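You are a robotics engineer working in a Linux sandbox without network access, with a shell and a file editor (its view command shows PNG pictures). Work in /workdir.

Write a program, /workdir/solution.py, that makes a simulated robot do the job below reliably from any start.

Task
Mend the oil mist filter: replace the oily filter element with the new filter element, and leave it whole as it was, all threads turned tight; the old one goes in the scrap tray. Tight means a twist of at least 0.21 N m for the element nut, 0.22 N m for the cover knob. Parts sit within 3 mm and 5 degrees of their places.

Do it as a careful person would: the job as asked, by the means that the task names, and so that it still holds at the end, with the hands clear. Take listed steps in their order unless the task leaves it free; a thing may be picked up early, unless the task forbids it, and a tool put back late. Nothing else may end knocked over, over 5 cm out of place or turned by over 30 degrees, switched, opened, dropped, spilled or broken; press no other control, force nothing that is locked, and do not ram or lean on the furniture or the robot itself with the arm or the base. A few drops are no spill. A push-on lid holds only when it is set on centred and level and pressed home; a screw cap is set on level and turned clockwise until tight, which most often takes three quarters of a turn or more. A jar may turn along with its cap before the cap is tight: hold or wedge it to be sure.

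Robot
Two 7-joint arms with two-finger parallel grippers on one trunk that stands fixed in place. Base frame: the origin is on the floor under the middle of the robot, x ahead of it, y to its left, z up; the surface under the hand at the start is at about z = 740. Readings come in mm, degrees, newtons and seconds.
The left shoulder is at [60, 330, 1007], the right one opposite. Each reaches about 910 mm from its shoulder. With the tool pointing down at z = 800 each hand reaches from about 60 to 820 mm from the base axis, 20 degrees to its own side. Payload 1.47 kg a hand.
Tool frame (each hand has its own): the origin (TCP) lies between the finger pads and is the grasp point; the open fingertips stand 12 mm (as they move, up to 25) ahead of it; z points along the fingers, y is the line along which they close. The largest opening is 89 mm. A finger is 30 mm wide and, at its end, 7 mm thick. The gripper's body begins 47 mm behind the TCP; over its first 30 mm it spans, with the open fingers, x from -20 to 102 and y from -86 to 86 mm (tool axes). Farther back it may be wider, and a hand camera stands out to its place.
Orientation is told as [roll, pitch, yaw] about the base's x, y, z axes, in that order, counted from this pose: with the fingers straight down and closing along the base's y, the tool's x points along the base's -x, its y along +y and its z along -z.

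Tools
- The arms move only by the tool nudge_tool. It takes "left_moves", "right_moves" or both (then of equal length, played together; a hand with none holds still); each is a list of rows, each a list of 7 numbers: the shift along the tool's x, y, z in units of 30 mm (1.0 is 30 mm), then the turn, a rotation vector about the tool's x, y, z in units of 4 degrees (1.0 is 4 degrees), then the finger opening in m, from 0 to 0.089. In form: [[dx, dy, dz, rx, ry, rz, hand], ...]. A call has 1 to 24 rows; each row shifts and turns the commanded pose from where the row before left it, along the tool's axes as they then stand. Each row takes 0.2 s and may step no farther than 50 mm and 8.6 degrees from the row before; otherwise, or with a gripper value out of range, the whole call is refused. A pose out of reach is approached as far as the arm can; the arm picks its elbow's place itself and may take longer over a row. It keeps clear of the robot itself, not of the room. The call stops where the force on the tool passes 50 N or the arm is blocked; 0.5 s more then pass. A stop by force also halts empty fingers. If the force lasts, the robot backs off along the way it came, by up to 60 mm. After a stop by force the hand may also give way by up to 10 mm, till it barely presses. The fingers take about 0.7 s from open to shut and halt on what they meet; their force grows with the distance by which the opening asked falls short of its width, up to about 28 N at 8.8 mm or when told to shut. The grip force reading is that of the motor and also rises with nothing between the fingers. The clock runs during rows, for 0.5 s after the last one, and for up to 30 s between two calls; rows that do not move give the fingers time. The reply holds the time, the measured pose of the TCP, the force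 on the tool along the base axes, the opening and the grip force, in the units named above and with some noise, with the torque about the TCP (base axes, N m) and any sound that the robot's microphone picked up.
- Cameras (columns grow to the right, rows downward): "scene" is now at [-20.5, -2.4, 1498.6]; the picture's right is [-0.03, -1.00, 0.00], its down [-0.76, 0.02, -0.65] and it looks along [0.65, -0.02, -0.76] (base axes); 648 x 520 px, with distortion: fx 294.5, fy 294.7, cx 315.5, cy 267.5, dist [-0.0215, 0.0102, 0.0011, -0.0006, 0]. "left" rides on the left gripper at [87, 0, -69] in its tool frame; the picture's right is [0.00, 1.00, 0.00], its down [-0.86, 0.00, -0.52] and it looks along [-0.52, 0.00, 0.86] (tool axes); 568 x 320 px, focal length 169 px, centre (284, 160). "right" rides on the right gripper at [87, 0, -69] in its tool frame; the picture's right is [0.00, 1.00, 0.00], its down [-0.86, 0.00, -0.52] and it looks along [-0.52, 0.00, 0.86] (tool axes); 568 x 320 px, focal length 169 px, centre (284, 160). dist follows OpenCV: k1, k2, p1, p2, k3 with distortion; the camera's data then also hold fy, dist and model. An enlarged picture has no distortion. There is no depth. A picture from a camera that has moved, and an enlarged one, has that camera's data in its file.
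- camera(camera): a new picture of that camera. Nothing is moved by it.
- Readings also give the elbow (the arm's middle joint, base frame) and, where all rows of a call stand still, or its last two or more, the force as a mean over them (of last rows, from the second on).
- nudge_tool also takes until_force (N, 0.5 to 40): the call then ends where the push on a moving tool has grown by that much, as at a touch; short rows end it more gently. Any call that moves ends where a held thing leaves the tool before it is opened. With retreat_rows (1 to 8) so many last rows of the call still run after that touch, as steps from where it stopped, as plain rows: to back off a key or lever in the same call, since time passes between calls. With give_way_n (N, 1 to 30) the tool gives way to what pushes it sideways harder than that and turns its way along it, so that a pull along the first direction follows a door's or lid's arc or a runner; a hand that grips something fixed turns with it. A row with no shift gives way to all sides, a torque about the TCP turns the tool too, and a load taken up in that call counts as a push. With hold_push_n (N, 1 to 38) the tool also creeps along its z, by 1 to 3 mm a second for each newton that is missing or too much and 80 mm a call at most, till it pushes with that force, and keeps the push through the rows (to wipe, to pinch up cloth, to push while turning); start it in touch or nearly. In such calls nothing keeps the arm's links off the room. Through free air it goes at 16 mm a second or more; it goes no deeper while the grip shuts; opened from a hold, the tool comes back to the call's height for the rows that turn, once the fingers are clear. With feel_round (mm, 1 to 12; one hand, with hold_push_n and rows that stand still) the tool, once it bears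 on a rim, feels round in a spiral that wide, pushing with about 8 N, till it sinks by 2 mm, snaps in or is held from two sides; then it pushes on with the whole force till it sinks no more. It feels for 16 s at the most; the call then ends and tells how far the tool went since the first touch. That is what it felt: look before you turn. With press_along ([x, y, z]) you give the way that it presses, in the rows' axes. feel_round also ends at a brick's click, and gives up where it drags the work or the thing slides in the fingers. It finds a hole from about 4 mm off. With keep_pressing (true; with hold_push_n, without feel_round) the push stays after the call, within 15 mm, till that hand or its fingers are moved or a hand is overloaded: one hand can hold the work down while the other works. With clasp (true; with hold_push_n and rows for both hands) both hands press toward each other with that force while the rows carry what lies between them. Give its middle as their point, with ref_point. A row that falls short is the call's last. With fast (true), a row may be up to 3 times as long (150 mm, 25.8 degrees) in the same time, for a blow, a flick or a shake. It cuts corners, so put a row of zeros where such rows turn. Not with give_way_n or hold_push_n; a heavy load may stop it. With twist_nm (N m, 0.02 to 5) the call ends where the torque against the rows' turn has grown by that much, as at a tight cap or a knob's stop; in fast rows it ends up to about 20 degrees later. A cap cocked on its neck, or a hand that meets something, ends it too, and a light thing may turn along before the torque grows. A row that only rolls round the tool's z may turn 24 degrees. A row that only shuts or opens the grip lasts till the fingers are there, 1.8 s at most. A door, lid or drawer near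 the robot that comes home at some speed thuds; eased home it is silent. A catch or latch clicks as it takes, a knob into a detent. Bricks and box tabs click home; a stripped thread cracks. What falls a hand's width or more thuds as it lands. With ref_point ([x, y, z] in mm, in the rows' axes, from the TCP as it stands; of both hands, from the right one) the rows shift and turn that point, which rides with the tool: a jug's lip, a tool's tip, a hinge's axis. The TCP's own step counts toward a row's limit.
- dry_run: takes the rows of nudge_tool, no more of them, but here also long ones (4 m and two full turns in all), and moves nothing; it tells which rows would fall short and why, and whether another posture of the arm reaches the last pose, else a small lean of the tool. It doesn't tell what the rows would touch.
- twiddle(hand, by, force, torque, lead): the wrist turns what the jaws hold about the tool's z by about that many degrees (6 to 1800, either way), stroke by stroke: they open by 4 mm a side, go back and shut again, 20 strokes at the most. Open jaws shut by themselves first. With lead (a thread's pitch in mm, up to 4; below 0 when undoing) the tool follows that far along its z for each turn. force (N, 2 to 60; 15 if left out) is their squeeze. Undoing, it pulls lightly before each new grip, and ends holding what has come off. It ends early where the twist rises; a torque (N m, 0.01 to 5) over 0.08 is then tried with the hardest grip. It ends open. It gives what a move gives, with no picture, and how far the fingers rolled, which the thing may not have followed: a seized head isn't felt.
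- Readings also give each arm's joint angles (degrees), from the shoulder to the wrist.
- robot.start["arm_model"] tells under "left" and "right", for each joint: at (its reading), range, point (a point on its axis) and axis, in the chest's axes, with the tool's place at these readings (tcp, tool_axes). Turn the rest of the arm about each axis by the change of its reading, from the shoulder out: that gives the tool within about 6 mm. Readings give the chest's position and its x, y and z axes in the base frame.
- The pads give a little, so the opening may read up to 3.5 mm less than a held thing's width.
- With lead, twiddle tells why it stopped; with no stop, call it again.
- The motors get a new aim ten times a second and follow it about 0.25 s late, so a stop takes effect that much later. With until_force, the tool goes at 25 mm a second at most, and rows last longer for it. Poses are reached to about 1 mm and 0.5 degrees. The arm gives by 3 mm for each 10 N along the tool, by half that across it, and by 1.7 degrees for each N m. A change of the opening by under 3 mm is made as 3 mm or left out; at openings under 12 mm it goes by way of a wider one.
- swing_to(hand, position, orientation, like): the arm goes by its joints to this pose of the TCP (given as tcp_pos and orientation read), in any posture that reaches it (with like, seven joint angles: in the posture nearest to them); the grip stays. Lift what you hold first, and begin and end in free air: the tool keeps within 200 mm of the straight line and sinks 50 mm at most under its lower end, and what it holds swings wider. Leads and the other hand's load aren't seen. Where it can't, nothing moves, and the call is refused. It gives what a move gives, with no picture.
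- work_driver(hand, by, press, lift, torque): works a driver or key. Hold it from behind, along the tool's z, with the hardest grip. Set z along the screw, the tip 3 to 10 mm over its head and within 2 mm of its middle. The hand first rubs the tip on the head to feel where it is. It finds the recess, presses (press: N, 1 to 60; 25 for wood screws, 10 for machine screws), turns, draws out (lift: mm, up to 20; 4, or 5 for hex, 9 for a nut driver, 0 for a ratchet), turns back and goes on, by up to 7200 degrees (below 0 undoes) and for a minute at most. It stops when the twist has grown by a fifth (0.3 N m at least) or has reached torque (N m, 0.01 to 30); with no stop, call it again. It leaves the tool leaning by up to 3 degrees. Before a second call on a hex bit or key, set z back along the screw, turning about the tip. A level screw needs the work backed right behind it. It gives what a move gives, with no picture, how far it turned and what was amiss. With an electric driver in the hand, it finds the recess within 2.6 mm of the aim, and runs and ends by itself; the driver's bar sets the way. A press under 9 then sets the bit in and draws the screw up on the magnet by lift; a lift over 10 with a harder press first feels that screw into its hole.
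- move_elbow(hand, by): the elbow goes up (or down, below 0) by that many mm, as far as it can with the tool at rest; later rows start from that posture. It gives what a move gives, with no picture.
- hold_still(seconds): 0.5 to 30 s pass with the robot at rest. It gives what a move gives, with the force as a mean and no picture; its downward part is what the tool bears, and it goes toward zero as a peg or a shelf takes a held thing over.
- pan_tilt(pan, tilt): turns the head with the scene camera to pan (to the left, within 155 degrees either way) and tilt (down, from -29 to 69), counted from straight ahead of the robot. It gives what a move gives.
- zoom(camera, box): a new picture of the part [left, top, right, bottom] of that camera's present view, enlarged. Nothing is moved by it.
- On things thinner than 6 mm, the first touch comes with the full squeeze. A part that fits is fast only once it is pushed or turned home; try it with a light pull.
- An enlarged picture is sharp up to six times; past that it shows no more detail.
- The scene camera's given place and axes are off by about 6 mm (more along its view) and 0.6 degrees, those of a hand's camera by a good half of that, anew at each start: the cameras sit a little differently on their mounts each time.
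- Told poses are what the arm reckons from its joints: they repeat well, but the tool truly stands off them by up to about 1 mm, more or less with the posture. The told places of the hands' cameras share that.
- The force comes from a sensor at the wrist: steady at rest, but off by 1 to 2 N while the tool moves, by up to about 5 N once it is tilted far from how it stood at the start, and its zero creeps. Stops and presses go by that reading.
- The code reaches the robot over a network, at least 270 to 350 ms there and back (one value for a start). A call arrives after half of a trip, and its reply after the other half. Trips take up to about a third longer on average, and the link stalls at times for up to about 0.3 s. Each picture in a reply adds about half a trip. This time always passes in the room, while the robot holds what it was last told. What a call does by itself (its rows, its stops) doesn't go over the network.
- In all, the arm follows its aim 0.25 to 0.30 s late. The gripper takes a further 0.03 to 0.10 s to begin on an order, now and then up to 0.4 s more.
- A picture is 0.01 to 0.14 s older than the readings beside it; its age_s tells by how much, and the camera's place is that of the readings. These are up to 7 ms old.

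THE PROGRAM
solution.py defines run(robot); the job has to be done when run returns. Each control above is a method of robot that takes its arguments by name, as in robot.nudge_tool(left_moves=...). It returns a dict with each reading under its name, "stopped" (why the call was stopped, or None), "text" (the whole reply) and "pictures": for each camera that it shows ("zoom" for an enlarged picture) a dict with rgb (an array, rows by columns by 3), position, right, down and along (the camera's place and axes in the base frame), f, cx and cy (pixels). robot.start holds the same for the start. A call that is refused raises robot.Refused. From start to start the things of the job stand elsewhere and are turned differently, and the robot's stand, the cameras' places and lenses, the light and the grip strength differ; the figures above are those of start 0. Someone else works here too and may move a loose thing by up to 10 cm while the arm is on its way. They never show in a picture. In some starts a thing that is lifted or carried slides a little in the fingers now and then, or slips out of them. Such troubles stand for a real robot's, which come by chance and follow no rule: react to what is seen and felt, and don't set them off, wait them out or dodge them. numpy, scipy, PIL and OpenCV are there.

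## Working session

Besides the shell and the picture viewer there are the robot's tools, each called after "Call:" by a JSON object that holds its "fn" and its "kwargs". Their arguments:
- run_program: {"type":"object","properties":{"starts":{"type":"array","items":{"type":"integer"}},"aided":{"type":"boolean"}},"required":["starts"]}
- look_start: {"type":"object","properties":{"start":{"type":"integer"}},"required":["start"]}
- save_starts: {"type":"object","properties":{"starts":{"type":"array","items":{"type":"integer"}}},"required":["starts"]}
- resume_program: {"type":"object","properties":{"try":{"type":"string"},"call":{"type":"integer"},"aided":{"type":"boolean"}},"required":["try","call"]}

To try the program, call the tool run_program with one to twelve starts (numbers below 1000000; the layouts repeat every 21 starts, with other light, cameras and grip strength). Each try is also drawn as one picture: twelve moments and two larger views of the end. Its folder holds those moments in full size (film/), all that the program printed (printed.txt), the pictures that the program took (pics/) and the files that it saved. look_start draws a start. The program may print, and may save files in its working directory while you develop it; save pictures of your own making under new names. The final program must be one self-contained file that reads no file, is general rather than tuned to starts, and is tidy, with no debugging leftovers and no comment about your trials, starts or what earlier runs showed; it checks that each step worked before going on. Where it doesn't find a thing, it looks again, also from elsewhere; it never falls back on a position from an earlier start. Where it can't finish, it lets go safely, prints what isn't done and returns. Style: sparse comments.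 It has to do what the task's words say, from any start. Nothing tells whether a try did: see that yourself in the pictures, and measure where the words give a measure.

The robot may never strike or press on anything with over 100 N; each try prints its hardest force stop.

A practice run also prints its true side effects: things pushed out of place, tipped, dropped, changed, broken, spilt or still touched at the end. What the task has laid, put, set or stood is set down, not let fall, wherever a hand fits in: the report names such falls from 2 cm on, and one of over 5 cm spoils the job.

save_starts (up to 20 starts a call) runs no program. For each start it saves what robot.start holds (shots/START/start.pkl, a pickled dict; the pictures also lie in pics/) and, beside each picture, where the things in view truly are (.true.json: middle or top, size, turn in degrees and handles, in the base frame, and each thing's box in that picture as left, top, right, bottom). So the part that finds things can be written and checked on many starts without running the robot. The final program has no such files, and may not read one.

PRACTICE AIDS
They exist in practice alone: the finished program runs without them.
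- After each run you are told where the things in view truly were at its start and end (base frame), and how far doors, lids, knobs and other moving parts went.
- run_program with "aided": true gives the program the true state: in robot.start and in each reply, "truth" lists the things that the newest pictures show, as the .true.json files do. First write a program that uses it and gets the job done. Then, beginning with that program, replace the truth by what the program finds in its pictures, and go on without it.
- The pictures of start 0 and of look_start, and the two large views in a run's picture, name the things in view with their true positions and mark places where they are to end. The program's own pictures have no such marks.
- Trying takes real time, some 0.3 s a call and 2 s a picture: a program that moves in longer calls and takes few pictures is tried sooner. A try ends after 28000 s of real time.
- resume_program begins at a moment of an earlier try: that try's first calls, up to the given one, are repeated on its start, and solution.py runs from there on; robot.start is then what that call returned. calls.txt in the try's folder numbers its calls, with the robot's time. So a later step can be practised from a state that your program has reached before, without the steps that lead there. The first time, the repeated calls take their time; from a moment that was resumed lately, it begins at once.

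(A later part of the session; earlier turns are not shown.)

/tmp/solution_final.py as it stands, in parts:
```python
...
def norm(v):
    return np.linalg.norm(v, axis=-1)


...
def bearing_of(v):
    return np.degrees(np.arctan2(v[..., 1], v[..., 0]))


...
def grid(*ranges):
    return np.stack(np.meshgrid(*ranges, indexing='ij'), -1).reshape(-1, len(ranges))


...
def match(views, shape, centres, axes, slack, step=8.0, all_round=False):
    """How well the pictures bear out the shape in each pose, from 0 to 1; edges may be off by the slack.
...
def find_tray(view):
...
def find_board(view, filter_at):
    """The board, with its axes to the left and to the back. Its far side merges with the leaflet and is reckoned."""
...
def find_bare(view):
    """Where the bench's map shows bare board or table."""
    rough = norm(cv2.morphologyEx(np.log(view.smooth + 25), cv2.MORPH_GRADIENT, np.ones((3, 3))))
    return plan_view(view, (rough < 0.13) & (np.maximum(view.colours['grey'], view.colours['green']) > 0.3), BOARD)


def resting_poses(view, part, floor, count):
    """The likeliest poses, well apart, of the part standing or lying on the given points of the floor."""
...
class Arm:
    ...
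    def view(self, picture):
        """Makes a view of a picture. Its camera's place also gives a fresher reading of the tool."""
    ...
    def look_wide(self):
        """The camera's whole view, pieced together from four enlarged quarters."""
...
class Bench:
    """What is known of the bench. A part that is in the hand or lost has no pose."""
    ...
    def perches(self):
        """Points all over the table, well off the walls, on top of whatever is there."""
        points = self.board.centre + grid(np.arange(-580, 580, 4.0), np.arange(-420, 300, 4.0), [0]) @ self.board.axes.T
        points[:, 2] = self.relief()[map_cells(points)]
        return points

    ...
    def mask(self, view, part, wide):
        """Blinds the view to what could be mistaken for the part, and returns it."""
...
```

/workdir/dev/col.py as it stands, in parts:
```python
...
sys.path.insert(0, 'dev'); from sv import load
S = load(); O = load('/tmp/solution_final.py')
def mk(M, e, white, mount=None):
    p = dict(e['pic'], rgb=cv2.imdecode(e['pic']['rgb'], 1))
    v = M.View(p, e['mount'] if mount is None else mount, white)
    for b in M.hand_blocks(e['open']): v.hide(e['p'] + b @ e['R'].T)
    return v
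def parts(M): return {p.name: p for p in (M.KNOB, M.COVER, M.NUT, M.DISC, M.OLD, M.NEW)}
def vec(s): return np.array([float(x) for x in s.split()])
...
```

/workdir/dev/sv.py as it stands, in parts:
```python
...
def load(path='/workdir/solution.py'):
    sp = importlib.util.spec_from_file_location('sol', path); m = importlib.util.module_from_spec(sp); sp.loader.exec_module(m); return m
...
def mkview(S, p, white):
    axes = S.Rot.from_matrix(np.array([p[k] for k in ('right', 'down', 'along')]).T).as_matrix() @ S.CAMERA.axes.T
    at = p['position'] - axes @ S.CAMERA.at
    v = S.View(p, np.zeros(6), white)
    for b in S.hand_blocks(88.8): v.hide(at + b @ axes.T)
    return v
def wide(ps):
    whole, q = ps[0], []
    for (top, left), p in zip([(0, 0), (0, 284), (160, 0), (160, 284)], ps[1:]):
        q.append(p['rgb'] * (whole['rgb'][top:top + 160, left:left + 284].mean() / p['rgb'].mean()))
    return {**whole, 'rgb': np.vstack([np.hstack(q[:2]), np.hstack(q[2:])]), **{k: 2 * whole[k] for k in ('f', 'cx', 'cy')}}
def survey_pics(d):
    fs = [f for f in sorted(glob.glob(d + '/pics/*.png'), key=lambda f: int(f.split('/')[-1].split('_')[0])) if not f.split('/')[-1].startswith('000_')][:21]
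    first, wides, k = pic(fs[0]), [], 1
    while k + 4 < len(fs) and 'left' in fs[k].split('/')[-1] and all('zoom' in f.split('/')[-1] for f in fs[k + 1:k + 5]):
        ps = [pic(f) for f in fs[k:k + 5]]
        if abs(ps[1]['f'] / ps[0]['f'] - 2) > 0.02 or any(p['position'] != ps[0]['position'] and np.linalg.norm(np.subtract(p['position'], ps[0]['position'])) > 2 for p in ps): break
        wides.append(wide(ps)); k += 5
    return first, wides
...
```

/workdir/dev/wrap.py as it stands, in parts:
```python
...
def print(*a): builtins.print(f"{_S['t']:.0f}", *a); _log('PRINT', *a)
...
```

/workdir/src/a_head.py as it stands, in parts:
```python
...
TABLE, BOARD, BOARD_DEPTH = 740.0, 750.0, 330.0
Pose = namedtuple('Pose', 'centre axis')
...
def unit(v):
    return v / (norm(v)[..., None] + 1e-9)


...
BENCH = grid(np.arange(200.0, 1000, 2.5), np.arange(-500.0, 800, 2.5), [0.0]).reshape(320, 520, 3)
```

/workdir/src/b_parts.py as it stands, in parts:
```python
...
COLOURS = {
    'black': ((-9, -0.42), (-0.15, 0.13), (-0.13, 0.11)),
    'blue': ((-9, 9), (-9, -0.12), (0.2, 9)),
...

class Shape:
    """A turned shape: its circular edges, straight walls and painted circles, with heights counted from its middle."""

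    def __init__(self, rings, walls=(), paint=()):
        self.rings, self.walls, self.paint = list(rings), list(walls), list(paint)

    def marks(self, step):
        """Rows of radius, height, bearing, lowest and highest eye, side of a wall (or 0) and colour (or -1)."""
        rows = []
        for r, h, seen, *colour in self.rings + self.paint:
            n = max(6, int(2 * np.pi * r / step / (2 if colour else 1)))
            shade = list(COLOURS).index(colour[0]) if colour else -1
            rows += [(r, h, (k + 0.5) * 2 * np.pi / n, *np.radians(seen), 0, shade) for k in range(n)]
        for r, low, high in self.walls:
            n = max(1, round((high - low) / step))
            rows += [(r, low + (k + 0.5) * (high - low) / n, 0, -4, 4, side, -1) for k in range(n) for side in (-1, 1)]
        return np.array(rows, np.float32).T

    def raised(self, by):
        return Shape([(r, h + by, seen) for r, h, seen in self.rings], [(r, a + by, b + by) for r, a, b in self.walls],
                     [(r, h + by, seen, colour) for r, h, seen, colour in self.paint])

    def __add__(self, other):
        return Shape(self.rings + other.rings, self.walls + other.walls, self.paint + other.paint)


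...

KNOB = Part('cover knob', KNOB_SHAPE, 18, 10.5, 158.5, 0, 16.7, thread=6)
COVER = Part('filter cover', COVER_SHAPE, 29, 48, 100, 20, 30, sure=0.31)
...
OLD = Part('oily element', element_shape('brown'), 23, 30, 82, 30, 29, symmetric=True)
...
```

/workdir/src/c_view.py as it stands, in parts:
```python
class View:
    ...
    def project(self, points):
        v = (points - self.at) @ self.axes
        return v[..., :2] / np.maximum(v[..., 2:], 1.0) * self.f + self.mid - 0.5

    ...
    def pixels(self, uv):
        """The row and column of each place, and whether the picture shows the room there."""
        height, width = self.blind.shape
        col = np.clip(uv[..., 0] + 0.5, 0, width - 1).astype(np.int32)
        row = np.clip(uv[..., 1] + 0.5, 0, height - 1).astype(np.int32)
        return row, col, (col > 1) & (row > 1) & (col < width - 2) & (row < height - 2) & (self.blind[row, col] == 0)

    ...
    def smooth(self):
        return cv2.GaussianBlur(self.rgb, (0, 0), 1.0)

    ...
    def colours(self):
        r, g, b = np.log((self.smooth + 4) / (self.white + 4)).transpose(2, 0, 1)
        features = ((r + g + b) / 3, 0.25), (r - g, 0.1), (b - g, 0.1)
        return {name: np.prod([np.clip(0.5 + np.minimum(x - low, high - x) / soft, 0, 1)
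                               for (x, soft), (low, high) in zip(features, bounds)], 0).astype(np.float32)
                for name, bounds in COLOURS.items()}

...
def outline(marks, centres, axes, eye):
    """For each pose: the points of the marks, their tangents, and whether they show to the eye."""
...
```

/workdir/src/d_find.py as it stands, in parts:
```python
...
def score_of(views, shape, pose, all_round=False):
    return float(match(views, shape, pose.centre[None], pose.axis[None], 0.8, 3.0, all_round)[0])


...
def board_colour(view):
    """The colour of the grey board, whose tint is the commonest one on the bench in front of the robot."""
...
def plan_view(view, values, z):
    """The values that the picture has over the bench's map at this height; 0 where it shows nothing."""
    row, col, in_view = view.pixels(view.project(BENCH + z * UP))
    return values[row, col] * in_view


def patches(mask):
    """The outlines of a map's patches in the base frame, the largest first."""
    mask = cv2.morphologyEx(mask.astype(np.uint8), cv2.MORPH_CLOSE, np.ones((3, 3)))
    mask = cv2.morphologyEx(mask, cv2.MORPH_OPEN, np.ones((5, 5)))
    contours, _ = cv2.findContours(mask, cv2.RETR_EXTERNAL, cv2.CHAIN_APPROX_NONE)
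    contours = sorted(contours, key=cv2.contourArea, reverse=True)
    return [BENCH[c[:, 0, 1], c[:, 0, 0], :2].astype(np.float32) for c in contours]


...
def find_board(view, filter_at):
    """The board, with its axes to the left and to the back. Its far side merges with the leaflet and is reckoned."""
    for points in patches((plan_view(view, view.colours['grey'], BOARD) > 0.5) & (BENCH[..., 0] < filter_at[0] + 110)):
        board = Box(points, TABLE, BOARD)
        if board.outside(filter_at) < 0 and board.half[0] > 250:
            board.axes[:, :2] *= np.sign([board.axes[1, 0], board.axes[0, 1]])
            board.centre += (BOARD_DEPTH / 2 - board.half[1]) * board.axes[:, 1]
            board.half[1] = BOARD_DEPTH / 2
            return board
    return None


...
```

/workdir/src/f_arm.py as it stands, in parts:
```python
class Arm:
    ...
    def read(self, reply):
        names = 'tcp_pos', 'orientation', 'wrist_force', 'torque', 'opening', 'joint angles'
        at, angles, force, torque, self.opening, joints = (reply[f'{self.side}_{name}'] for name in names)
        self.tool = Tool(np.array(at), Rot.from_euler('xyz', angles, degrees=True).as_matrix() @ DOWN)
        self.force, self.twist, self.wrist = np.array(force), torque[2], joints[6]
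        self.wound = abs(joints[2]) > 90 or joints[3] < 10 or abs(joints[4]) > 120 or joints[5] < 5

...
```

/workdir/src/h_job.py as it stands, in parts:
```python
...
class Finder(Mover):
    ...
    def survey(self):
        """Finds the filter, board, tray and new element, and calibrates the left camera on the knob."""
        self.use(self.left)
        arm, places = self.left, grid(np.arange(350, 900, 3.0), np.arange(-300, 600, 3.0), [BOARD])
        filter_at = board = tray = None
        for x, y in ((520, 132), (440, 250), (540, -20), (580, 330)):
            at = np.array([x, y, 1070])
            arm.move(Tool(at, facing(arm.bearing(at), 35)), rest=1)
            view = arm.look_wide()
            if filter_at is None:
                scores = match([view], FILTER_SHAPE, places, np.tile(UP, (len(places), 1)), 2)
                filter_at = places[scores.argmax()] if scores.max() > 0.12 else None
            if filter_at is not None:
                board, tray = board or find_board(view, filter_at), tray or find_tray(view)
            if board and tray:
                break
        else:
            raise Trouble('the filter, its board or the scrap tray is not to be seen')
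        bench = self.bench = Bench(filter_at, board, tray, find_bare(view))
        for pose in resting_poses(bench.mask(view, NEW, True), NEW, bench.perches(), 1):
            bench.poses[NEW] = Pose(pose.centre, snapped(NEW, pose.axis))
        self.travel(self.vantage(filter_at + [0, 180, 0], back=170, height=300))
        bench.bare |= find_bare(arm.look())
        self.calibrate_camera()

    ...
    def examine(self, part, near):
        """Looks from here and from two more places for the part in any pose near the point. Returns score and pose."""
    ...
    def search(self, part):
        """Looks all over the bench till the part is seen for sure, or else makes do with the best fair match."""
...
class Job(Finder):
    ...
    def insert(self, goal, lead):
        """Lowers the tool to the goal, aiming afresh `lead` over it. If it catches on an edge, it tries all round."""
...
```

```bash
cd /workdir; cat > dev/col3.py <<'E'
import sys, glob, pickle, collections, numpy as np
sys.path.insert(0, 'dev'); from col import *
np.set_printoptions(precision=2, suppress=True); tiles = []
for d in sorted(sum((glob.glob(f'runs/{r}_start*') for r in sys.argv[1:]), [])):
    try: log = pickle.load(open(d + '/log.pkl', 'rb'))
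    except Exception: continue
    white = S.board_colour(mk(S, log[0], np.ones(3))); L = open(d + '/log.txt').read().split('\n'); k = 0; n = 0
    for l in L:
        m = re.search(r' pic (\d+)$', l)
        if m: k = int(m[1])
        m = re.search(r'= any_pose \(\. \. \.\) oily element .*?-> P\[(.*?)\] a\[(.*?)\]', l)
        if m and n < 2:
            c, a = vec(m[1]), S.unit(vec(m[2])); e = log[k]; v = mk(S, e, white); n += 1
            marks = S.OLD.shape.marks(2.0); marks = marks[:, marks[6] > 0]
            pts, _, shows = (x[0] for x in S.outline(marks, c[None], a[None], v.at))
            row, col, ok = v.pixels(v.project(pts)); ok &= shows
            if ok.sum() < 5: continue
            r, g, b = np.log((v.smooth[row, col] + 4) / (white + 4))[ok].T
            vo = [mk(O, log[j], log[j]['white']) for j in (k - 2, k - 1, k)]; vn = [mk(S, log[j], white) for j in (k - 2, k - 1, k)]
            print(d[5:], c, a, *(np.percentile(x, [10, 50, 90]) for x in ((r + g + b) / 3, r - g, b - g)), 'old %.2f new %.2f' % (O.score_of(vo, O.OLD.shape, O.Pose(c, a), True), S.score_of(vn, S.OLD.shape, S.Pose(c, a), True)))
            u = v.project(c).astype(int); im = cv2.getRectSubPix(v.rgb, (200, 200), (float(u[0]), float(u[1])))
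            tiles.append(np.clip(im * 1.5, 0, 255).astype(np.uint8)[..., ::-1])
tiles = tiles[:18]; tiles += [np.zeros_like(tiles[0])] * (-len(tiles) % 6)
cv2.imwrite('/tmp/m.png', np.vstack([np.hstack(tiles[k:k + 6]) for k in range(0, len(tiles), 6)]))
E
python3 dev/col3.py 014 015 019 020 022 029 2>&1 | tail -24
```

```text
014_start1 [368.3 133.9 762.8] [-0.84 -0.54 -0.01] [-0.92 -0.5  -0.36] [0.33 0.36 0.48] [-0.9  -0.38 -0.29] old 0.40 new 0.44
014_start9 [377.3  27.4 762.5] [-0.94  0.33 -0.01] [-1.15 -0.81 -0.18] [0.28 0.43 0.48] [-0.81 -0.6  -0.23] old 0.41 new 0.44
029_start3009 [397.3  55.2 762.2] [-0.99  0.13 -0.01] [-1.1  -0.79 -0.47] [0.29 0.39 0.46] [-0.74 -0.51 -0.26] old 0.44 new 0.45
```

View /tmp/m.png

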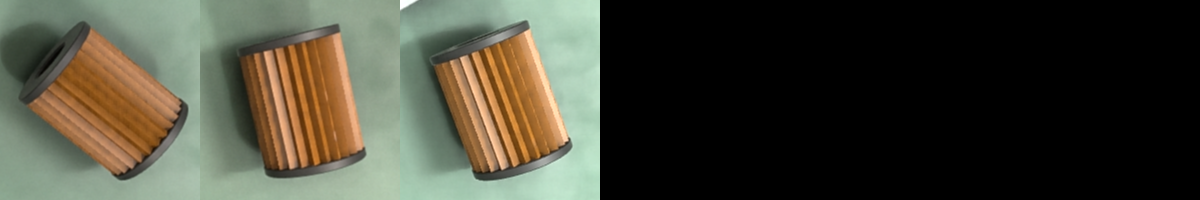

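```bash
cd /workdir; python3 - <<'E'
p='src/b_parts.py'; s=open(p).read()
old=s[s.index("    'black': ("):s.index("}\n\n\nclass Shape")]
new='''    'black': ((-9, -0.45), (-0.11, 0.16), (-0.13, 0.11)),
    'blue': ((-9, 9), (-9, -0.09), (0.2, 9)),
    'brass': ((-9, 9), (-0.05, 0.36), (-9, -0.22)),
    'brown': ((-9, 0), (0.25, 1.0), (-9, -0.22)),
    'pale': ((-0.55, 9), (-0.09, 0.16), (-0.2, 0.08)),
    'red': ((-9, 9), (0.43, 9), (-0.25, 0.4)),
    'green': ((-9, 9), (-9, -0.07), (-9, 0.05)),
    'grey': ((-1.25, 0.45), (-0.08, 0.12), (-0.11, 0.11)),
'''
open(p,'w').write(s.replace(old,new))
p='src/h_job.py'; s=open(p).read()
old='''            view = arm.look_wide()
            if filter_at is None:
'''
new='''            view = arm.look_wide()
            view.white = arm.white = board_colour(view)
            if filter_at is None:
'''
assert old in s
open(p,'w').write(s.replace(old,new))
E
./build.sh
cat > dev/sv3.py <<'E'
"""Survey regression: old file against the present one on the first wide view of each try."""
import sys, glob, pickle, numpy as np
sys.path.insert(0, 'dev'); from sv import *
S = load(); O = load('/tmp/solution_final.py'); np.set_printoptions(precision=0, suppress=True)
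T = {}
for f in glob.glob('shots/*/pics/*.true.json') + glob.glob('shots/*/*.true.json'):
    s = int(f.split('/')[1]); j = json.load(open(f))
    for o in (j if isinstance(j, list) else j.get('things', j.get('truth', []))):
        if s < 21: T.setdefault(s, {})[o['name']] = o.get('centre') or o.get('top')
for d in sorted(sum((glob.glob(f'runs/{r}_start*') for r in sys.argv[1:]), [])):
    first, wides = survey_pics(d); row = []
    for M in (O, S):
        v = mkview(M, wides[0], M.board_colour(mkview(M, first, np.ones(3))))
        if M is S: v.white = M.board_colour(v)
        H = np.array(T[int(d.split('start')[1]) % 21]['cover knob'][:2])
        places = M.grid(np.arange(350, 900, 3.0), np.arange(-300, 600, 3.0), [M.BOARD])
        sc = M.match([v], M.FILTER_SHAPE, places, np.tile(M.UP, (len(places), 1)), 2); at = places[sc.argmax()]
        second = sc[M.norm(places - at) > 40].max()
        b, t = M.find_board(v, at), M.find_tray(v); txt = 'f %.2f/%.2f e%.0f' % (sc.max(), second, np.linalg.norm(at[:2] - H))
        if b and t:
            bench = M.Bench(at, b, t, M.find_bare(v))
            ps = M.resting_poses(bench.mask(v, M.NEW, True), M.NEW, bench.perches(), 1)
            txt += ' b %s %.0f %.1f tray %s %s bare %.0f new %s' % (b.centre[:2] - H, b.half[0], M.bearing_of(b.axes[:, 1]), t.centre[:2], t.half[:2], bench.bare.sum() / 1000, ps[0].centre if ps else None)
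        else: txt += f' FAIL {bool(b)} {bool(t)}'
        row.append(txt)
    print(d[5:].replace('_start', ' '), len(wides), '|', ' | '.join(row), flush=True)
E
(python3 dev/sv3.py 021 029 033 > /tmp/a.txt 2>&1 & python3 dev/sv3.py 022 030 032 > /tmp/b.txt 2>&1; wait); cat /tmp/a.txt /tmp/b.txt | sed 's/\. / /g; s/\.\]/]/g; s/  */ /g'
```

```text
1579 lines
021 1001 1 | f 0.25/0.07 e2 b [22 0] 392 -0.0 tray [ 580 -144] [64 50] bare 111 new [658 -2 780] | f 0.25/0.07 e2 b [22 0] 392 -0.0 tray [ 580 -144] [64 50] bare 111 new [658 -2 780]
021 10010 1 | f 0.24/0.07 e7 b [ 25 -10] 390 -0.0 tray [ 582 -149] [64 50] bare 110 new [661 -8 780] | f 0.24/0.07 e7 b [ 25 -10] 390 -0.0 tray [ 582 -149] [64 50] bare 110 new [661 -8 780]
021 11011 1 | f 0.25/0.07 e4 b [30 -4] 386 -0.0 tray [ 541 -108] [64 50] bare 108 new [ 728 -128 780] | f 0.25/0.07 e4 b [30 -4] 386 -0.0 tray [ 540 -108] [64 50] bare 108 new [ 728 -128 780]
Traceback (most recent call last):
 File "/workdir/dev/sv3.py", line 15, in <module>
 H = np.array(T[int(d.split('start')[1]) % 21]['cover knob'][:2])
 ~^^^^^^^^^^^^^^^^^^^^^^^^^^^^^^^
KeyError: 20
022 2101 1 | f 0.27/0.05 e0 b [30 -4] 394 -0.0 tray [537 -96] [64 50] bare 108 new [736 20 780] | f 0.27/0.05 e0 b [30 -4] 394 -0.0 tray [538 -96] [64 50] bare 109 new [736 20 780]
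022 2102 1 | f 0.22/0.07 e2 b [28 -0] 392 -0.0 tray [ 585 -142] [62 50] bare 110 new [764 -30 780] | f 0.21/0.07 e2 b [28 0] 392 -0.0 tray [ 585 -142] [62 50] bare 110 new [764 -30 780]
022 2103 1 | f 0.25/0.06 e3 b [25 -4] 391 -0.0 tray [532 -94] [64 50] bare 109 new [731 -16 780] | f 0.25/0.06 e3 b [22 -4] 391 -0.0 tray [532 -94] [64 50] bare 109 new [728 -16 780]
022 2104 1 | f 0.21/0.06 e5 b [23 2] 390 -0.0 tray [ 639 -138] [62 49] bare 109 new [813 -8 780] | f 0.21/0.06 e5 b [22 2] 390 -0.0 tray [ 639 -138] [62 49] bare 110 new [812 -8 780]
022 2105 1 | f 0.26/0.07 e0 b [28 1] 391 -0.0 tray [532 -92] [62 50] bare 109 new [694 145 780] | f 0.26/0.07 e0 b [23 1] 394 -0.0 tray [532 -92] [62 50] bare 109 new [693 145 780]
022 2106 1 | f 0.26/0.06 e3 b [32 1] 391 -0.0 tray [539 -91] [64 49] bare 109 new [682 33 780] | f 0.26/0.06 e3 b [32 1] 391 -0.0 tray [539 -91] [64 49] bare 109 new [682 33 780]
022 2108 1 | f 0.21/0.06 e5 b [27 -5] 387 -0.0 tray [645 13] [66 49] bare 110 new [813 -29 780] | f 0.19/0.06 e5 b [27 -4] 389 -0.0 tray [645 13] [66 50] bare 110 new [813 -32 780]
022 2109 1 | f 0.26/0.06 e5 b [30 6] 389 -0.0 tray [547 -97] [65 48] bare 105 new [728 -42 780] | f 0.25/0.07 e5 b [30 6] 389 -0.0 tray [547 -97] [65 48] bare 108 new [728 -42 780]
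022 2110 1 | f 0.15/0.07 e2 b [25 -3] 387 -0.0 tray [ 636 -192] [62 49] bare 110 new [691 -55 780] | f 0.16/0.07 e2 b [25 -3] 387 -0.0 tray [ 636 -192] [62 49] bare 109 new [691 -55 780]
022 2111 1 | f 0.22/0.07 e5 b [28 5] 388 -0.0 tray [ 584 -135] [62 49] bare 110 new [776 -37 780] | f 0.22/0.07 e3 b [27 5] 387 -0.0 tray [ 584 -135] [62 49] bare 110 new [775 -37 780]
022 2112 1 | f 0.24/0.08 e4 b [22 -3] 392 -0.0 tray [ 588 -144] [64 50] bare 110 new [778 -33 780] | f 0.24/0.08 e4 b [23 -3] 392 -0.0 tray [ 588 -144] [64 50] bare 110 new [779 -33 780]
022 2113 1 | f 0.19/0.05 e3 b [27 2] 392 -0.0 tray [634 -91] [64 49] bare 109 new [845 6 780] | f 0.17/0.05 e3 b [25 2] 392 -0.0 tray [632 -91] [64 50] bare 111 new [843 6 780]
030 42001 1 | f 0.25/0.06 e4 b [35 -6] 381 -0.0 tray [541 -91] [61 49] bare 108 new [733 22 780] | f 0.25/0.06 e4 b [35 -6] 381 -0.0 tray [541 -91] [61 49] bare 108 new [733 22 780]
030 42002 1 | f 0.24/0.07 e2 b [23 -0] 392 -0.0 tray [ 582 -142] [62 50] bare 109 new [763 -30 780] | f 0.24/0.07 e2 b [25 -0] 392 -0.0 tray [ 582 -142] [62 50] bare 110 new [765 -30 780]
030 42003 1 | f 0.26/0.07 e3 b [20 1] 394 -0.0 tray [532 -92] [62 50] bare 109 new [730 -15 780] | f 0.26/0.07 e3 b [20 1] 394 -0.0 tray [532 -92] [62 50] bare 109 new [730 -15 780]
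030 42004 1 | f 0.22/0.06 e1 b [28 1] 391 -0.0 tray [ 636 -141] [64 49] bare 110 new [810 -9 780] | f 0.21/0.06 e1 b [28 1] 391 -0.0 tray [ 636 -141] [64 49] bare 110 new [810 -9 780]
030 42005 1 | f 0.26/0.07 e6 b [38 2] 385 -0.0 tray [544 -86] [61 49] bare 107 new [700 146 780] | f 0.26/0.07 e6 b [35 2] 385 -0.0 tray [544 -86] [61 49] bare 107 new [697 146 780]
030 42006 1 | f 0.27/0.08 e6 b [ 25 -11] 391 -0.0 tray [ 538 -101] [64 50] bare 108 new [679 29 780] | f 0.27/0.08 e6 b [ 30 -11] 391 -0.0 tray [ 538 -101] [64 50] bare 108 new [680 29 780]
030 42008 1 | f 0.20/0.06 e3 b [25 2] 388 -0.0 tray [647 19] [65 49] bare 110 new [815 -22 780] | f 0.19/0.06 e3 b [25 2] 387 -0.0 tray [647 19] [65 49] bare 110 new [815 -22 780]
030 42009 1 | f 0.27/0.06 e5 b [32 7] 388 -0.0 tray [549 -97] [65 49] bare 108 new [730 -45 780] | f 0.27/0.06 e5 b [32 7] 388 -0.0 tray [549 -97] [65 49] bare 108 new [730 -45 780]
030 42010 1 | f 0.16/0.07 e7 b [ 7 -4] 386 -0.0 tray [ 630 -191] [61 48] bare 110 new [685 -56 780] | f 0.18/0.07 e7 b [22 -3] 385 -0.0 tray [ 630 -191] [61 47] bare 110 new [684 -59 780]
030 42011 1 | f 0.24/0.08 e1 b [25 -3] 395 -0.0 tray [ 586 -146] [64 51] bare 110 new [781 -45 780] | f 0.24/0.08 e1 b [27 -3] 395 -0.0 tray [ 586 -146] [64 51] bare 110 new [779 -45 780]
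030 42012 1 | f 0.23/0.07 e2 b [27 -0] 390 -0.0 tray [ 585 -140] [62 50] bare 110 new [775 -26 780] | f 0.23/0.07 e2 b [27 -0] 390 -0.0 tray [ 585 -140] [62 50] bare 110 new [775 -26 780]
030 42013 1 | f 0.19/0.06 e6 b [35 -8] 387 -0.0 tray [641 -96] [64 49] bare 111 new [849 4 780] | f 0.20/0.06 e6 b [35 -8] 390 -0.0 tray [641 -96] [64 49] bare 111 new [849 4 780]
032 2104 1 | f 0.21/0.06 e5 b [22 2] 390 -0.0 tray [ 640 -139] [64 47] bare 109 new [812 -8 780] | f 0.21/0.06 e5 b [22 2] 390 -0.0 tray [ 640 -139] [64 47] bare 109 new [812 -8 780]
032 2112 1 | f 0.24/0.08 e4 b [22 -3] 392 -0.0 tray [ 588 -144] [64 50] bare 110 new [778 -33 780] | f 0.24/0.08 e4 b [23 -3] 392 -0.0 tray [ 588 -144] [64 50] bare 110 new [779 -33 780]
032 42002 1 | f 0.23/0.07 e2 b [22 0] 392 -0.0 tray [ 582 -141] [64 50] bare 110 new [762 -30 780] | f 0.23/0.07 e2 b [25 0] 392 -0.0 tray [ 582 -141] [64 50] bare 110 new [765 -30 780]
032 42003 1 | f 0.26/0.07 e3 b [20 1] 394 -0.0 tray [532 -92] [62 50] bare 109 new [730 -15 780] | f 0.26/0.07 e3 b [20 1] 394 -0.0 tray [532 -92] [62 50] bare 109 new [730 -15 780]
032 42016 1 | f 0.20/0.06 e4 b [-30 5] 392 -0.0 tray [636 -90] [62 49] bare 110 new [792 17 780] | f 0.19/0.06 e4 b [-30 4] 394 -0.0 tray [636 -89] [64 49] bare 111 new [792 16 780]
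032 42019 1 | f 0.24/0.07 e2 b [30 1] 389 -0.0 tray [ 586 -139] [64 49] bare 109 new [750 -73 780] | f 0.24/0.07 e2 b [28 1] 389 -0.0 tray [ 586 -139] [64 49] bare 110 new [748 -73 780]
```

```bash
cd /workdir; cat > dev/sv4.py <<'E'
import sys, numpy as np
sys.path.insert(0, 'dev'); from sv import *
S = load(); out = []
for d in sys.argv[1:]:
    first, wides = survey_pics('runs/' + d)
    v = mkview(S, wides[0], np.ones(3)); v.white = S.board_colour(v)
    row, col, ok = v.pixels(v.project(S.BENCH + S.BOARD * S.UP)); rgb = (v.rgb[row, col] * ok[..., None]).clip(0, 255).astype(np.uint8)[..., ::-1]
    g = S.plan_view(v, v.colours['grey'], S.BOARD); g = cv2.cvtColor(((g > .5) * 200 + g * 55).astype(np.uint8), cv2.COLOR_GRAY2BGR)
    out.append(np.hstack([rgb[::-1, ::-1], g[::-1, ::-1]]))
cv2.imwrite('/tmp/m.png', np.vstack(out))
E
python3 dev/sv4.py 032_start42016 030_start42010 033_start63018
```

```text
(no output)
```

View /tmp/m.png

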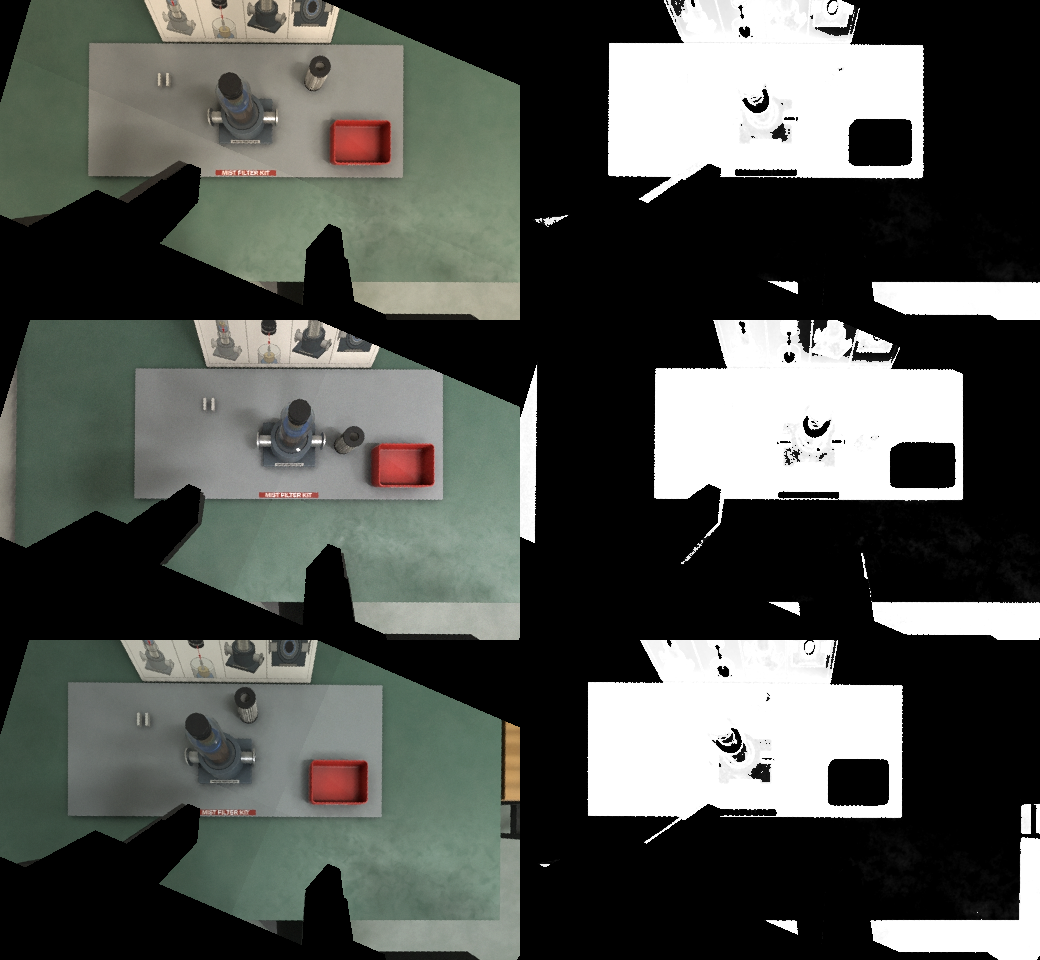

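```bash
cd /workdir; python3 - <<'E'
p='src/d_find.py'; s=open(p).read()
a='''def patches(mask):
    """The outlines of a map's patches in the base frame, the largest first."""
    mask = cv2.morphologyEx(mask.astype(np.uint8), cv2.MORPH_CLOSE, np.ones((3, 3)))
    mask = cv2.morphologyEx(mask, cv2.MORPH_OPEN, np.ones((5, 5)))
'''
b='''def patches(mask, cells=5):
    """The outlines, largest first and in the base frame, of a map's patches that are at least so many cells wide."""
    mask = cv2.morphologyEx(mask.astype(np.uint8), cv2.MORPH_CLOSE, np.ones((3, 3)))
    mask = cv2.morphologyEx(mask, cv2.MORPH_OPEN, np.ones((cells, cells)))
'''
assert a in s; s=s.replace(a,b)
a='''    for points in patches((plan_view(view, view.colours['grey'], BOARD) > 0.5) & (BENCH[..., 0] < filter_at[0] + 110)):
'''
b='''    grey = plan_view(view, view.colours['grey'], BOARD) > 0.5
    for points in patches(grey & (BENCH[..., 0] < filter_at[0] + 110), 15):
'''
assert a in s; s=s.replace(a,b)
open(p,'w').write(s)
E
./build.sh
cat > dev/sv3.py <<'E'
"""Survey regression on every wide survey view of each try."""
import sys, glob, numpy as np
sys.path.insert(0, 'dev'); from sv import *
S = load(); np.set_printoptions(precision=0, suppress=True)
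for d in sorted(sum((glob.glob(f'runs/{r}_start*') for r in sys.argv[1:]), [])):
    try: first, wides = survey_pics(d)
    except Exception as e: print(d, 'skip'); continue
    for w in wides:
        v = mkview(S, w, np.ones(3)); v.white = S.board_colour(v)
        places = S.grid(np.arange(350, 900, 3.0), np.arange(-300, 600, 3.0), [S.BOARD])
        sc = S.match([v], S.FILTER_SHAPE, places, np.tile(S.UP, (len(places), 1)), 2); at = places[sc.argmax()]
        second = sc[S.norm(places - at) > 40].max(); H = np.round((at[:2] - [590, 80]) / 50) * 50 + [590, 80]
        b, t = S.find_board(v, at), S.find_tray(v)
        if not (b and t): print('FAIL', d, bool(b), bool(t)); continue
        bench = S.Bench(at, b, t, S.find_bare(v))
        ps = S.resting_poses(bench.mask(v, S.NEW, True), S.NEW, bench.perches(), 1); n = ps[0].centre if ps else [0, 0, 0]
        print(int(d.split('start')[1]), d[5:8], sc.max(), second, *(at[:2] - H), *(b.centre[:2] - H), b.half[0], S.bearing_of(b.axes[:, 1]), *t.centre[:2], *t.half[:2], *n, flush=True)
E
(python3 dev/sv3.py 021 029 033 019 015 > /tmp/a.txt 2>&1 & python3 dev/sv3.py 022 030 032 020 012 014 > /tmp/b.txt 2>&1; wait); cat /tmp/a.txt /tmp/b.txt | python3 -c "
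import sys,numpy as np
np.set_printoptions(precision=2,suppress=True,linewidth=200)
R=[]
for l in sys.stdin:
    try: R.append([float(x) for x in l.split()])
    except: print(l.strip())
R=np.array(R); print(len(R),'views')
for k,n in enumerate('score second fx fy bx by bhalf byaw'.split(),2): print(n,np.percentile(R[:,k],[0,5,50,95,100]))
for lay in range(21):
    r=R[R[:,0]%21==lay]
    if len(r): print(lay,len(r),'tray spread',np.ptp(r[:,10:14],axis=0),'new',np.median(r[:,14:],0),'spread',np.ptp(r[:,14:],axis=0), 'min score %.2f'%r[:,2].min())
"
```

```text
1580 lines
FAIL runs/033_start63018 False True
124 views
score [0.16 0.18 0.24 0.27 0.28]
second [0.04 0.05 0.06 0.08 0.08]
fx [-7.   -4.85  0.    4.    6.  ]
fy [-7. -4.  0.  5.  7.]
bx [22.5 25.  30.  35.  40. ]
by [-10.    -6.25   1.25   6.25  11.25]
bhalf [378.75 382.5  388.75 393.56 396.25]
byaw [-0. -0. -0. -0. -0.]
0 8 tray spread [ 7.5  10.    2.5   1.25] new [686.5  -12.88 780.  ] spread [ 7.5 10.   0. ] min score 0.25
1 4 tray spread [6.25 5.   2.5  1.25] new [732.5  21.5 780. ] spread [4. 3. 0.] min score 0.25
2 7 tray spread [3.75 3.75 2.5  2.5 ] new [762. -31. 780.] spread [5.5  2.75 0.  ] min score 0.20
3 6 tray spread [2.5  6.25 1.25 0.  ] new [729.5 -13.5 780. ] spread [5.   7.25 0.  ] min score 0.25
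4 8 tray spread [10.    6.25  1.25  1.25] new [808.    -9.25 780.  ] spread [13.    5.25  0.  ] min score 0.19
5 8 tray spread [13.75  6.25  1.25  1.25] new [692.   149.25 780.  ] spread [11.    8.75  0.  ] min score 0.25
6 8 tray spread [ 8.75 12.5   2.5   1.25] new [680.    29.75 780.  ] spread [10.  12.5  0. ] min score 0.25
7 9 tray spread [8.22 7.95 1.89 1.22] new [ 725.5 -122.5  780. ] spread [9. 9. 0.] min score 0.23
8 7 tray spread [3.41 7.14 0.86 0.7 ] new [813.5  -25.25 780.  ] spread [ 4.   10.25  0.  ] min score 0.19
9 5 tray spread [6.05 3.86 0.5  0.61] new [725.5  -46.75 780.  ] spread [7.5 5.  0. ] min score 0.25
10 7 tray spread [11.25 10.    2.5   1.25] new [692.   -53.25 780.  ] spread [9.   9.75 0.  ] min score 0.16
11 5 tray spread [ 5.   11.25  1.25  2.5 ] new [773.   -40.75 780.  ] spread [9.   6.25 0.  ] min score 0.22
12 6 tray spread [3.75 6.25 1.25 1.25] new [778.5 -25.5 780. ] spread [5.   7.75 0.  ] min score 0.23
13 5 tray spread [8.75 8.75 2.5  2.5 ] new [847.     9.25 780.  ] spread [ 5.  12.5  0. ] min score 0.17
14 8 tray spread [ 6.25 12.5   1.25  1.25] new [659.5    1.87 780.  ] spread [ 7.5  11.25  0.  ] min score 0.24
15 4 tray spread [2.5  2.5  1.25 1.25] new [728.     0.37 780.  ] spread [3.5  6.25 0.  ] min score 0.24
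16 4 tray spread [2.5  7.5  1.25 1.25] new [792.25  11.5  780.  ] spread [5.5  6.25 0.  ] min score 0.18
17 4 tray spread [ 6.52 10.25  2.07  1.5 ] new [818.75 -64.38 780.  ] spread [0.5 9.  0. ] min score 0.18
18 5 tray spread [5.   8.75 1.25 1.25] new [808.   176.25 780.  ] spread [9.  7.5 0. ] min score 0.17
19 4 tray spread [5.   3.75 1.25 1.25] new [750.   -74.75 780.  ] spread [6.5  2.75 0.  ] min score 0.22
20 2 tray spread [1.25 0.   0.   1.25] new [742.5   21.25 780.  ] spread [4.  1.5 0. ] min score 0.24
```

```bash
cd /workdir; md5sum solution.py; diff /tmp/solution_final.py solution.py; grep -n '^63018\|FAIL' /tmp/a.txt | cut -c1-150
```

```text
58ae7f89c3cd3cc54eaa72240cd590d8  solution.py
77,84c77,84
<     'black': ((-9, -0.42), (-0.15, 0.13), (-0.13, 0.11)),
<     'blue': ((-9, 9), (-9, -0.12), (0.2, 9)),
<     'brass': ((-9, 9), (-0.08, 0.32), (-9, -0.22)),
<     'brown': ((-9, 0), (0.25, 0.7), (-9, -0.22)),
<     'pale': ((-0.5, 9), (-0.12, 0.13), (-0.2, 0.08)),
<     'red': ((-9, 9), (0.4, 9), (-0.25, 0.4)),
<     'green': ((-9, 9), (-9, -0.1), (-9, 0.05)),
<     'grey': ((-1.2, 0.5), (-0.11, 0.11), (-0.11, 0.11)),
---
>     'black': ((-9, -0.45), (-0.11, 0.16), (-0.13, 0.11)),
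>     'blue': ((-9, 9), (-9, -0.09), (0.2, 9)),
>     'brass': ((-9, 9), (-0.05, 0.36), (-9, -0.22)),
>     'brown': ((-9, 0), (0.25, 1.0), (-9, -0.22)),
>     'pale': ((-0.55, 9), (-0.09, 0.16), (-0.2, 0.08)),
>     'red': ((-9, 9), (0.43, 9), (-0.25, 0.4)),
>     'green': ((-9, 9), (-9, -0.07), (-9, 0.05)),
>     'grey': ((-1.25, 0.45), (-0.08, 0.12), (-0.11, 0.11)),
423c423
<     """The colour of the grey board: that of most of the bench in front of the robot that is not green."""
---
>     """The colour of the grey board, whose tint is the commonest one on the bench in front of the robot."""
425,426c425,429
<     rgb = view.smooth[row[in_view], col[in_view]]
<     return np.median(rgb[rgb[:, 1] < 0.53 * (rgb[:, 0] + rgb[:, 2])], 0)
---
>     shades = np.log(view.smooth[row[in_view], col[in_view]] + 4)
>     tints = shades - shades.mean(1, keepdims=True)
>     akin = norm(tints - tints[::10, None]) < 0.04
>     board = akin[akin.sum(1).argmax()]
>     return np.exp(np.median(shades[board].mean(1)) + np.median(tints[board], 0)) - 4
435,436c438,439
< def patches(mask):
<     """The outlines of a map's patches in the base frame, the largest first."""
---
> def patches(mask, cells=5):
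>     """The outlines, largest first and in the base frame, of a map's patches that are at least so many cells wide."""
438c441
<     mask = cv2.morphologyEx(mask, cv2.MORPH_OPEN, np.ones((5, 5)))
---
>     mask = cv2.morphologyEx(mask, cv2.MORPH_OPEN, np.ones((cells, cells)))
472c475,476
<     for points in patches((plan_view(view, view.colours['grey'], BOARD) > 0.5) & (BENCH[..., 0] < filter_at[0] + 110)):
---
>     grey = plan_view(view, view.colours['grey'], BOARD) > 0.5
>     for points in patches(grey & (BENCH[..., 0] < filter_at[0] + 110), 15):
1196a1201
>             view.white = arm.white = board_colour(view)
55:63018 033 0.19341206160391117 0.04723871072247025 2.0 1.0 32.5 6.25 391.25 -1.2722218725854067e-14 636.2499389648438 -37.50000762939453 62.49999237
56:63018 033 0.18645608999772076 0.06823269539811522 2.0 4.0 30.0 5.0 390.0 -1.2722218725854067e-14 636.25 -37.5 62.5 48.75 808.0 174.99999999999997 7
57:FAIL runs/033_start63018 False True
58:63018 033 0.20467849993076492 0.04390053013495575 -1.0 4.0 30.000015258789062 6.2499542236328125 388.74993896484375 -1.2722218725854067e-14 634.999
```

```bash
cd /workdir; sed -i 's/board.half\[0\] > 250:/board.half[0] > 360:/' src/d_find.py; ./build.sh
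cat > dev/col4.py <<'E'
"""Scores of examine() results and ranks in wide searches, old against new."""
import sys, glob, pickle, collections, numpy as np
sys.path.insert(0, 'dev'); from col import *
np.set_printoptions(precision=2, suppress=True); R = collections.defaultdict(list); NAME = {'oily element': 'oily filter element', 'new element': 'new filter element'}
for d in sorted(sum((glob.glob(f'runs/{r}_start*') for r in sys.argv[1:]), [])):
    try: log = pickle.load(open(d + '/log.pkl', 'rb'))
    except Exception: continue
    white = S.board_colour(mk(S, log[1], np.ones(3))); k = 0
    for j in range(2, len(log) - 1):
        if not np.allclose(log[j]['white'], log[j + 1]['white']):
            w = S.board_colour(mk(S, log[j], np.ones(3))); print(d[5:], 'switch', log[j]['p'].round(), 'old', log[j + 1]['white'], 'new', w)
    for l in open(d + '/log.txt'):
        m = re.search(r' pic (\d+)$', l)
        if m: k = int(m[1])
        m = re.search(r'= any_pose \(\. \. \.\) (.*?) \[.*?-> P\[(.*?)\] a\[(.*?)\]', l)
        if m and np.allclose(log[k]['white'], log[1]['white']):
            name, c, a = m[1], vec(m[2]), S.unit(vec(m[3]))
            o = [o for o in log[k]['truth'] if o['name'] == NAME.get(name, name)]
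            true = bool(o) and np.linalg.norm(c - o[0]['centre']) < 10
            vo = [mk(O, log[j], log[j]['white']) for j in (k - 2, k - 1, k)]; vn = [mk(S, log[j], white) for j in (k - 2, k - 1, k)]
            R[name, true].append((O.score_of(vo, parts(O)[name].shape, O.Pose(c, a), True), S.score_of(vn, parts(S)[name].shape, S.Pose(c, a), True)))
for k in sorted(R):
    a = np.array(R[k]); print(k, len(a), 'old', np.percentile(a[:, 0], [0, 50, 100]), 'new', np.percentile(a[:, 1], [0, 50, 100]), 'change', np.percentile(a[:, 1] - a[:, 0], [0, 100]))
E
python3 dev/col4.py 014 015 019 020 022 029 2>&1 | tail -30; python3 dev/col.py 022 029 | tail -12
```

```text
1580 lines
014_start7 switch [529. -60. 970.] old [139.99 131.92 126.38] new [111.17 119.38 118.6 ]
014_start7 switch [ 520.  132. 1070.] old [137.23 129.39 123.63] new [139.34 134.45 128.89]
014_start7 switch [609. -33. 970.] old [100.67 107.62 105.97] new [146.47 141.23 136.2 ]
014_start7 switch [ 520. -132. 1070.] old [105.47 112.59 110.85] new [105.76 114.08 112.57]
014_start7 switch [528. -57. 970.] old [137.23 129.39 123.63] new [113.93 122.35 121.45]
014_start7 switch [ 521.  132. 1070.] old [132.67 124.85 119.4 ] new [134.41 129.69 124.29]
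014_start7 switch [609. -32. 970.] old [105.47 112.59 110.85] new [144.15 139.04 134.12]
014_start7 switch [ 520. -132. 1070.] old [113.99 121.55 119.78] new [114.21 123.12 121.51]
014_start7 switch [535. -72. 970.] old [132.67 124.85 119.4 ] new [119.48 128.31 127.37]
014_start7 switch [ 520.  132. 1070.] old [131.84 123.48 118.21] new [134.39 129.64 124.22]
014_start7 switch [609. -36. 970.] old [113.99 121.55 119.78] new [137.94 133.07 128.16]
014_start7 switch [ 519. -132. 1070.] old [110.84 118.27 116.49] new [111.15 119.82 118.24]
014_start7 switch [535. -75. 970.] old [131.84 123.48 118.21] new [112.22 120.51 119.67]
015_start1 switch [579. 317. 969.] old [1. 1. 1.] new [116.27 117.07 112.73]
015_start1 switch [ 520. -132. 1070.] old [142.71 139.59 134.52] new [143.56 142.24 137.52]
015_start10 switch [699.  19. 969.] old [1. 1. 1.] new [125.47 120.26 111.04]
015_start10 switch [ 520. -132. 1070.] old [152.24 148.18 130.82] new [153.   149.58 132.78]
015_start4 switch [749. 123. 970.] old [1. 1. 1.] new [136.38 137.24 135.9 ]
015_start4 switch [ 520. -132. 1070.] old [128.32 130.04 131.28] new [129.22 133.95 135.64]
015_start5 switch [626. 224. 969.] old [1. 1. 1.] new [137.45 147.53 146.24]
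015_start5 switch [ 520. -132. 1070.] old [127.68 124.91 113.86] new [130.64 129.79 118.97]
015_start8 switch [631. 204. 968.] old [1. 1. 1.] new [104.24 111.56 118.35]
015_start8 switch [ 520. -132. 1070.] old [126.35 129.44 139.97] new [129.24 137.37 148.71]
Traceback (most recent call last):
  File "/workdir/dev/col4.py", line 11, in <module>
    w = S.board_colour(mk(S, log[j], np.ones(3))); print(d[5:], 'switch', log[j]['p'].round(), 'old', log[j + 1]['white'], 'new', w)
  File "/workdir/solution.py", line 428, in board_colour
    board = akin[akin.sum(1).argmax()]
                 ~~~~~~~~~~~~~~~~~~^^
ValueError: attempt to get argmax of an empty sequence
('cover knob', 'confirm') 118 old min/p5/med [0.42 0.51 0.57] new [0.44 0.51 0.57] worst drop -0.01
('cover knob', 'grip') 48 old min/p5/med [0.32 0.37 0.51] new [0.32 0.38 0.51] worst drop -0.01
('element nut', 'confirm') 119 old min/p5/med [0.44 0.57 0.61] new [0.45 0.57 0.61] worst drop -0.01
('element nut', 'grip') 48 old min/p5/med [0.45 0.47 0.53] new [0.44 0.47 0.53] worst drop -0.01
('filter cover', 'confirm') 90 old min/p5/med [0.26 0.31 0.38] new [0.27 0.3  0.38] worst drop -0.01
('filter cover', 'grip') 48 old min/p5/med [0.19 0.22 0.28] new [0.19 0.22 0.28] worst drop -0.02
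('new element', 'confirm') 47 old min/p5/med [0.4  0.43 0.49] new [0.4  0.42 0.49] worst drop -0.01
('new element', 'grip') 24 old min/p5/med [0.34 0.35 0.4 ] new [0.35 0.36 0.4 ] worst drop -0.02
('oily element', 'confirm') 48 old min/p5/med [0.42 0.46 0.5 ] new [0.42 0.46 0.5 ] worst drop -0.01
('oily element', 'grip') 25 old min/p5/med [0.39 0.39 0.44] new [0.38 0.39 0.44] worst drop -0.01
('pressure disc', 'confirm') 94 old min/p5/med [0.49 0.53 0.61] new [0.49 0.53 0.61] worst drop -0.01
('pressure disc', 'grip') 48 old min/p5/med [0.52 0.54 0.62] new [0.52 0.54 0.62] worst drop -0.01
```

```bash
cd /workdir; sed -i "s/if not np.allclose(log\[j\]\['white'\], log\[j + 1\]\['white'\]):/if False:/" dev/col4.py; python3 dev/col4.py 014 015 019 020 022 029 2>&1 | tail -14
```

```text
('cover knob', np.False_) 140 old [0.03 0.17 0.37] new [0.03 0.18 0.4 ] change [-0.01  0.04]
('cover knob', np.True_) 59 old [0.38 0.5  0.66] new [0.38 0.5  0.66] change [-0.01  0.01]
('element nut', np.False_) 56 old [0.06 0.09 0.15] new [0.06 0.09 0.15] change [-0.01  0.01]
('element nut', np.True_) 81 old [0.41 0.54 0.64] new [0.41 0.54 0.64] change [-0.02  0.01]
('filter cover', np.False_) 22 old [0.06 0.17 0.37] new [0.06 0.17 0.37] change [0. 0.]
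('filter cover', np.True_) 13 old [0.32 0.38 0.51] new [0.32 0.38 0.51] change [0. 0.]
('new element', np.True_) 12 old [0.42 0.46 0.54] new [0.33 0.45 0.54] change [-0.14  0.01]
('oily element', np.True_) 8 old [0.27 0.46 0.52] new [0.26 0.46 0.52] change [-0.01  0.04]
('pressure disc', np.True_) 45 old [0.51 0.62 0.67] new [0.51 0.62 0.67] change [0. 0.]
```

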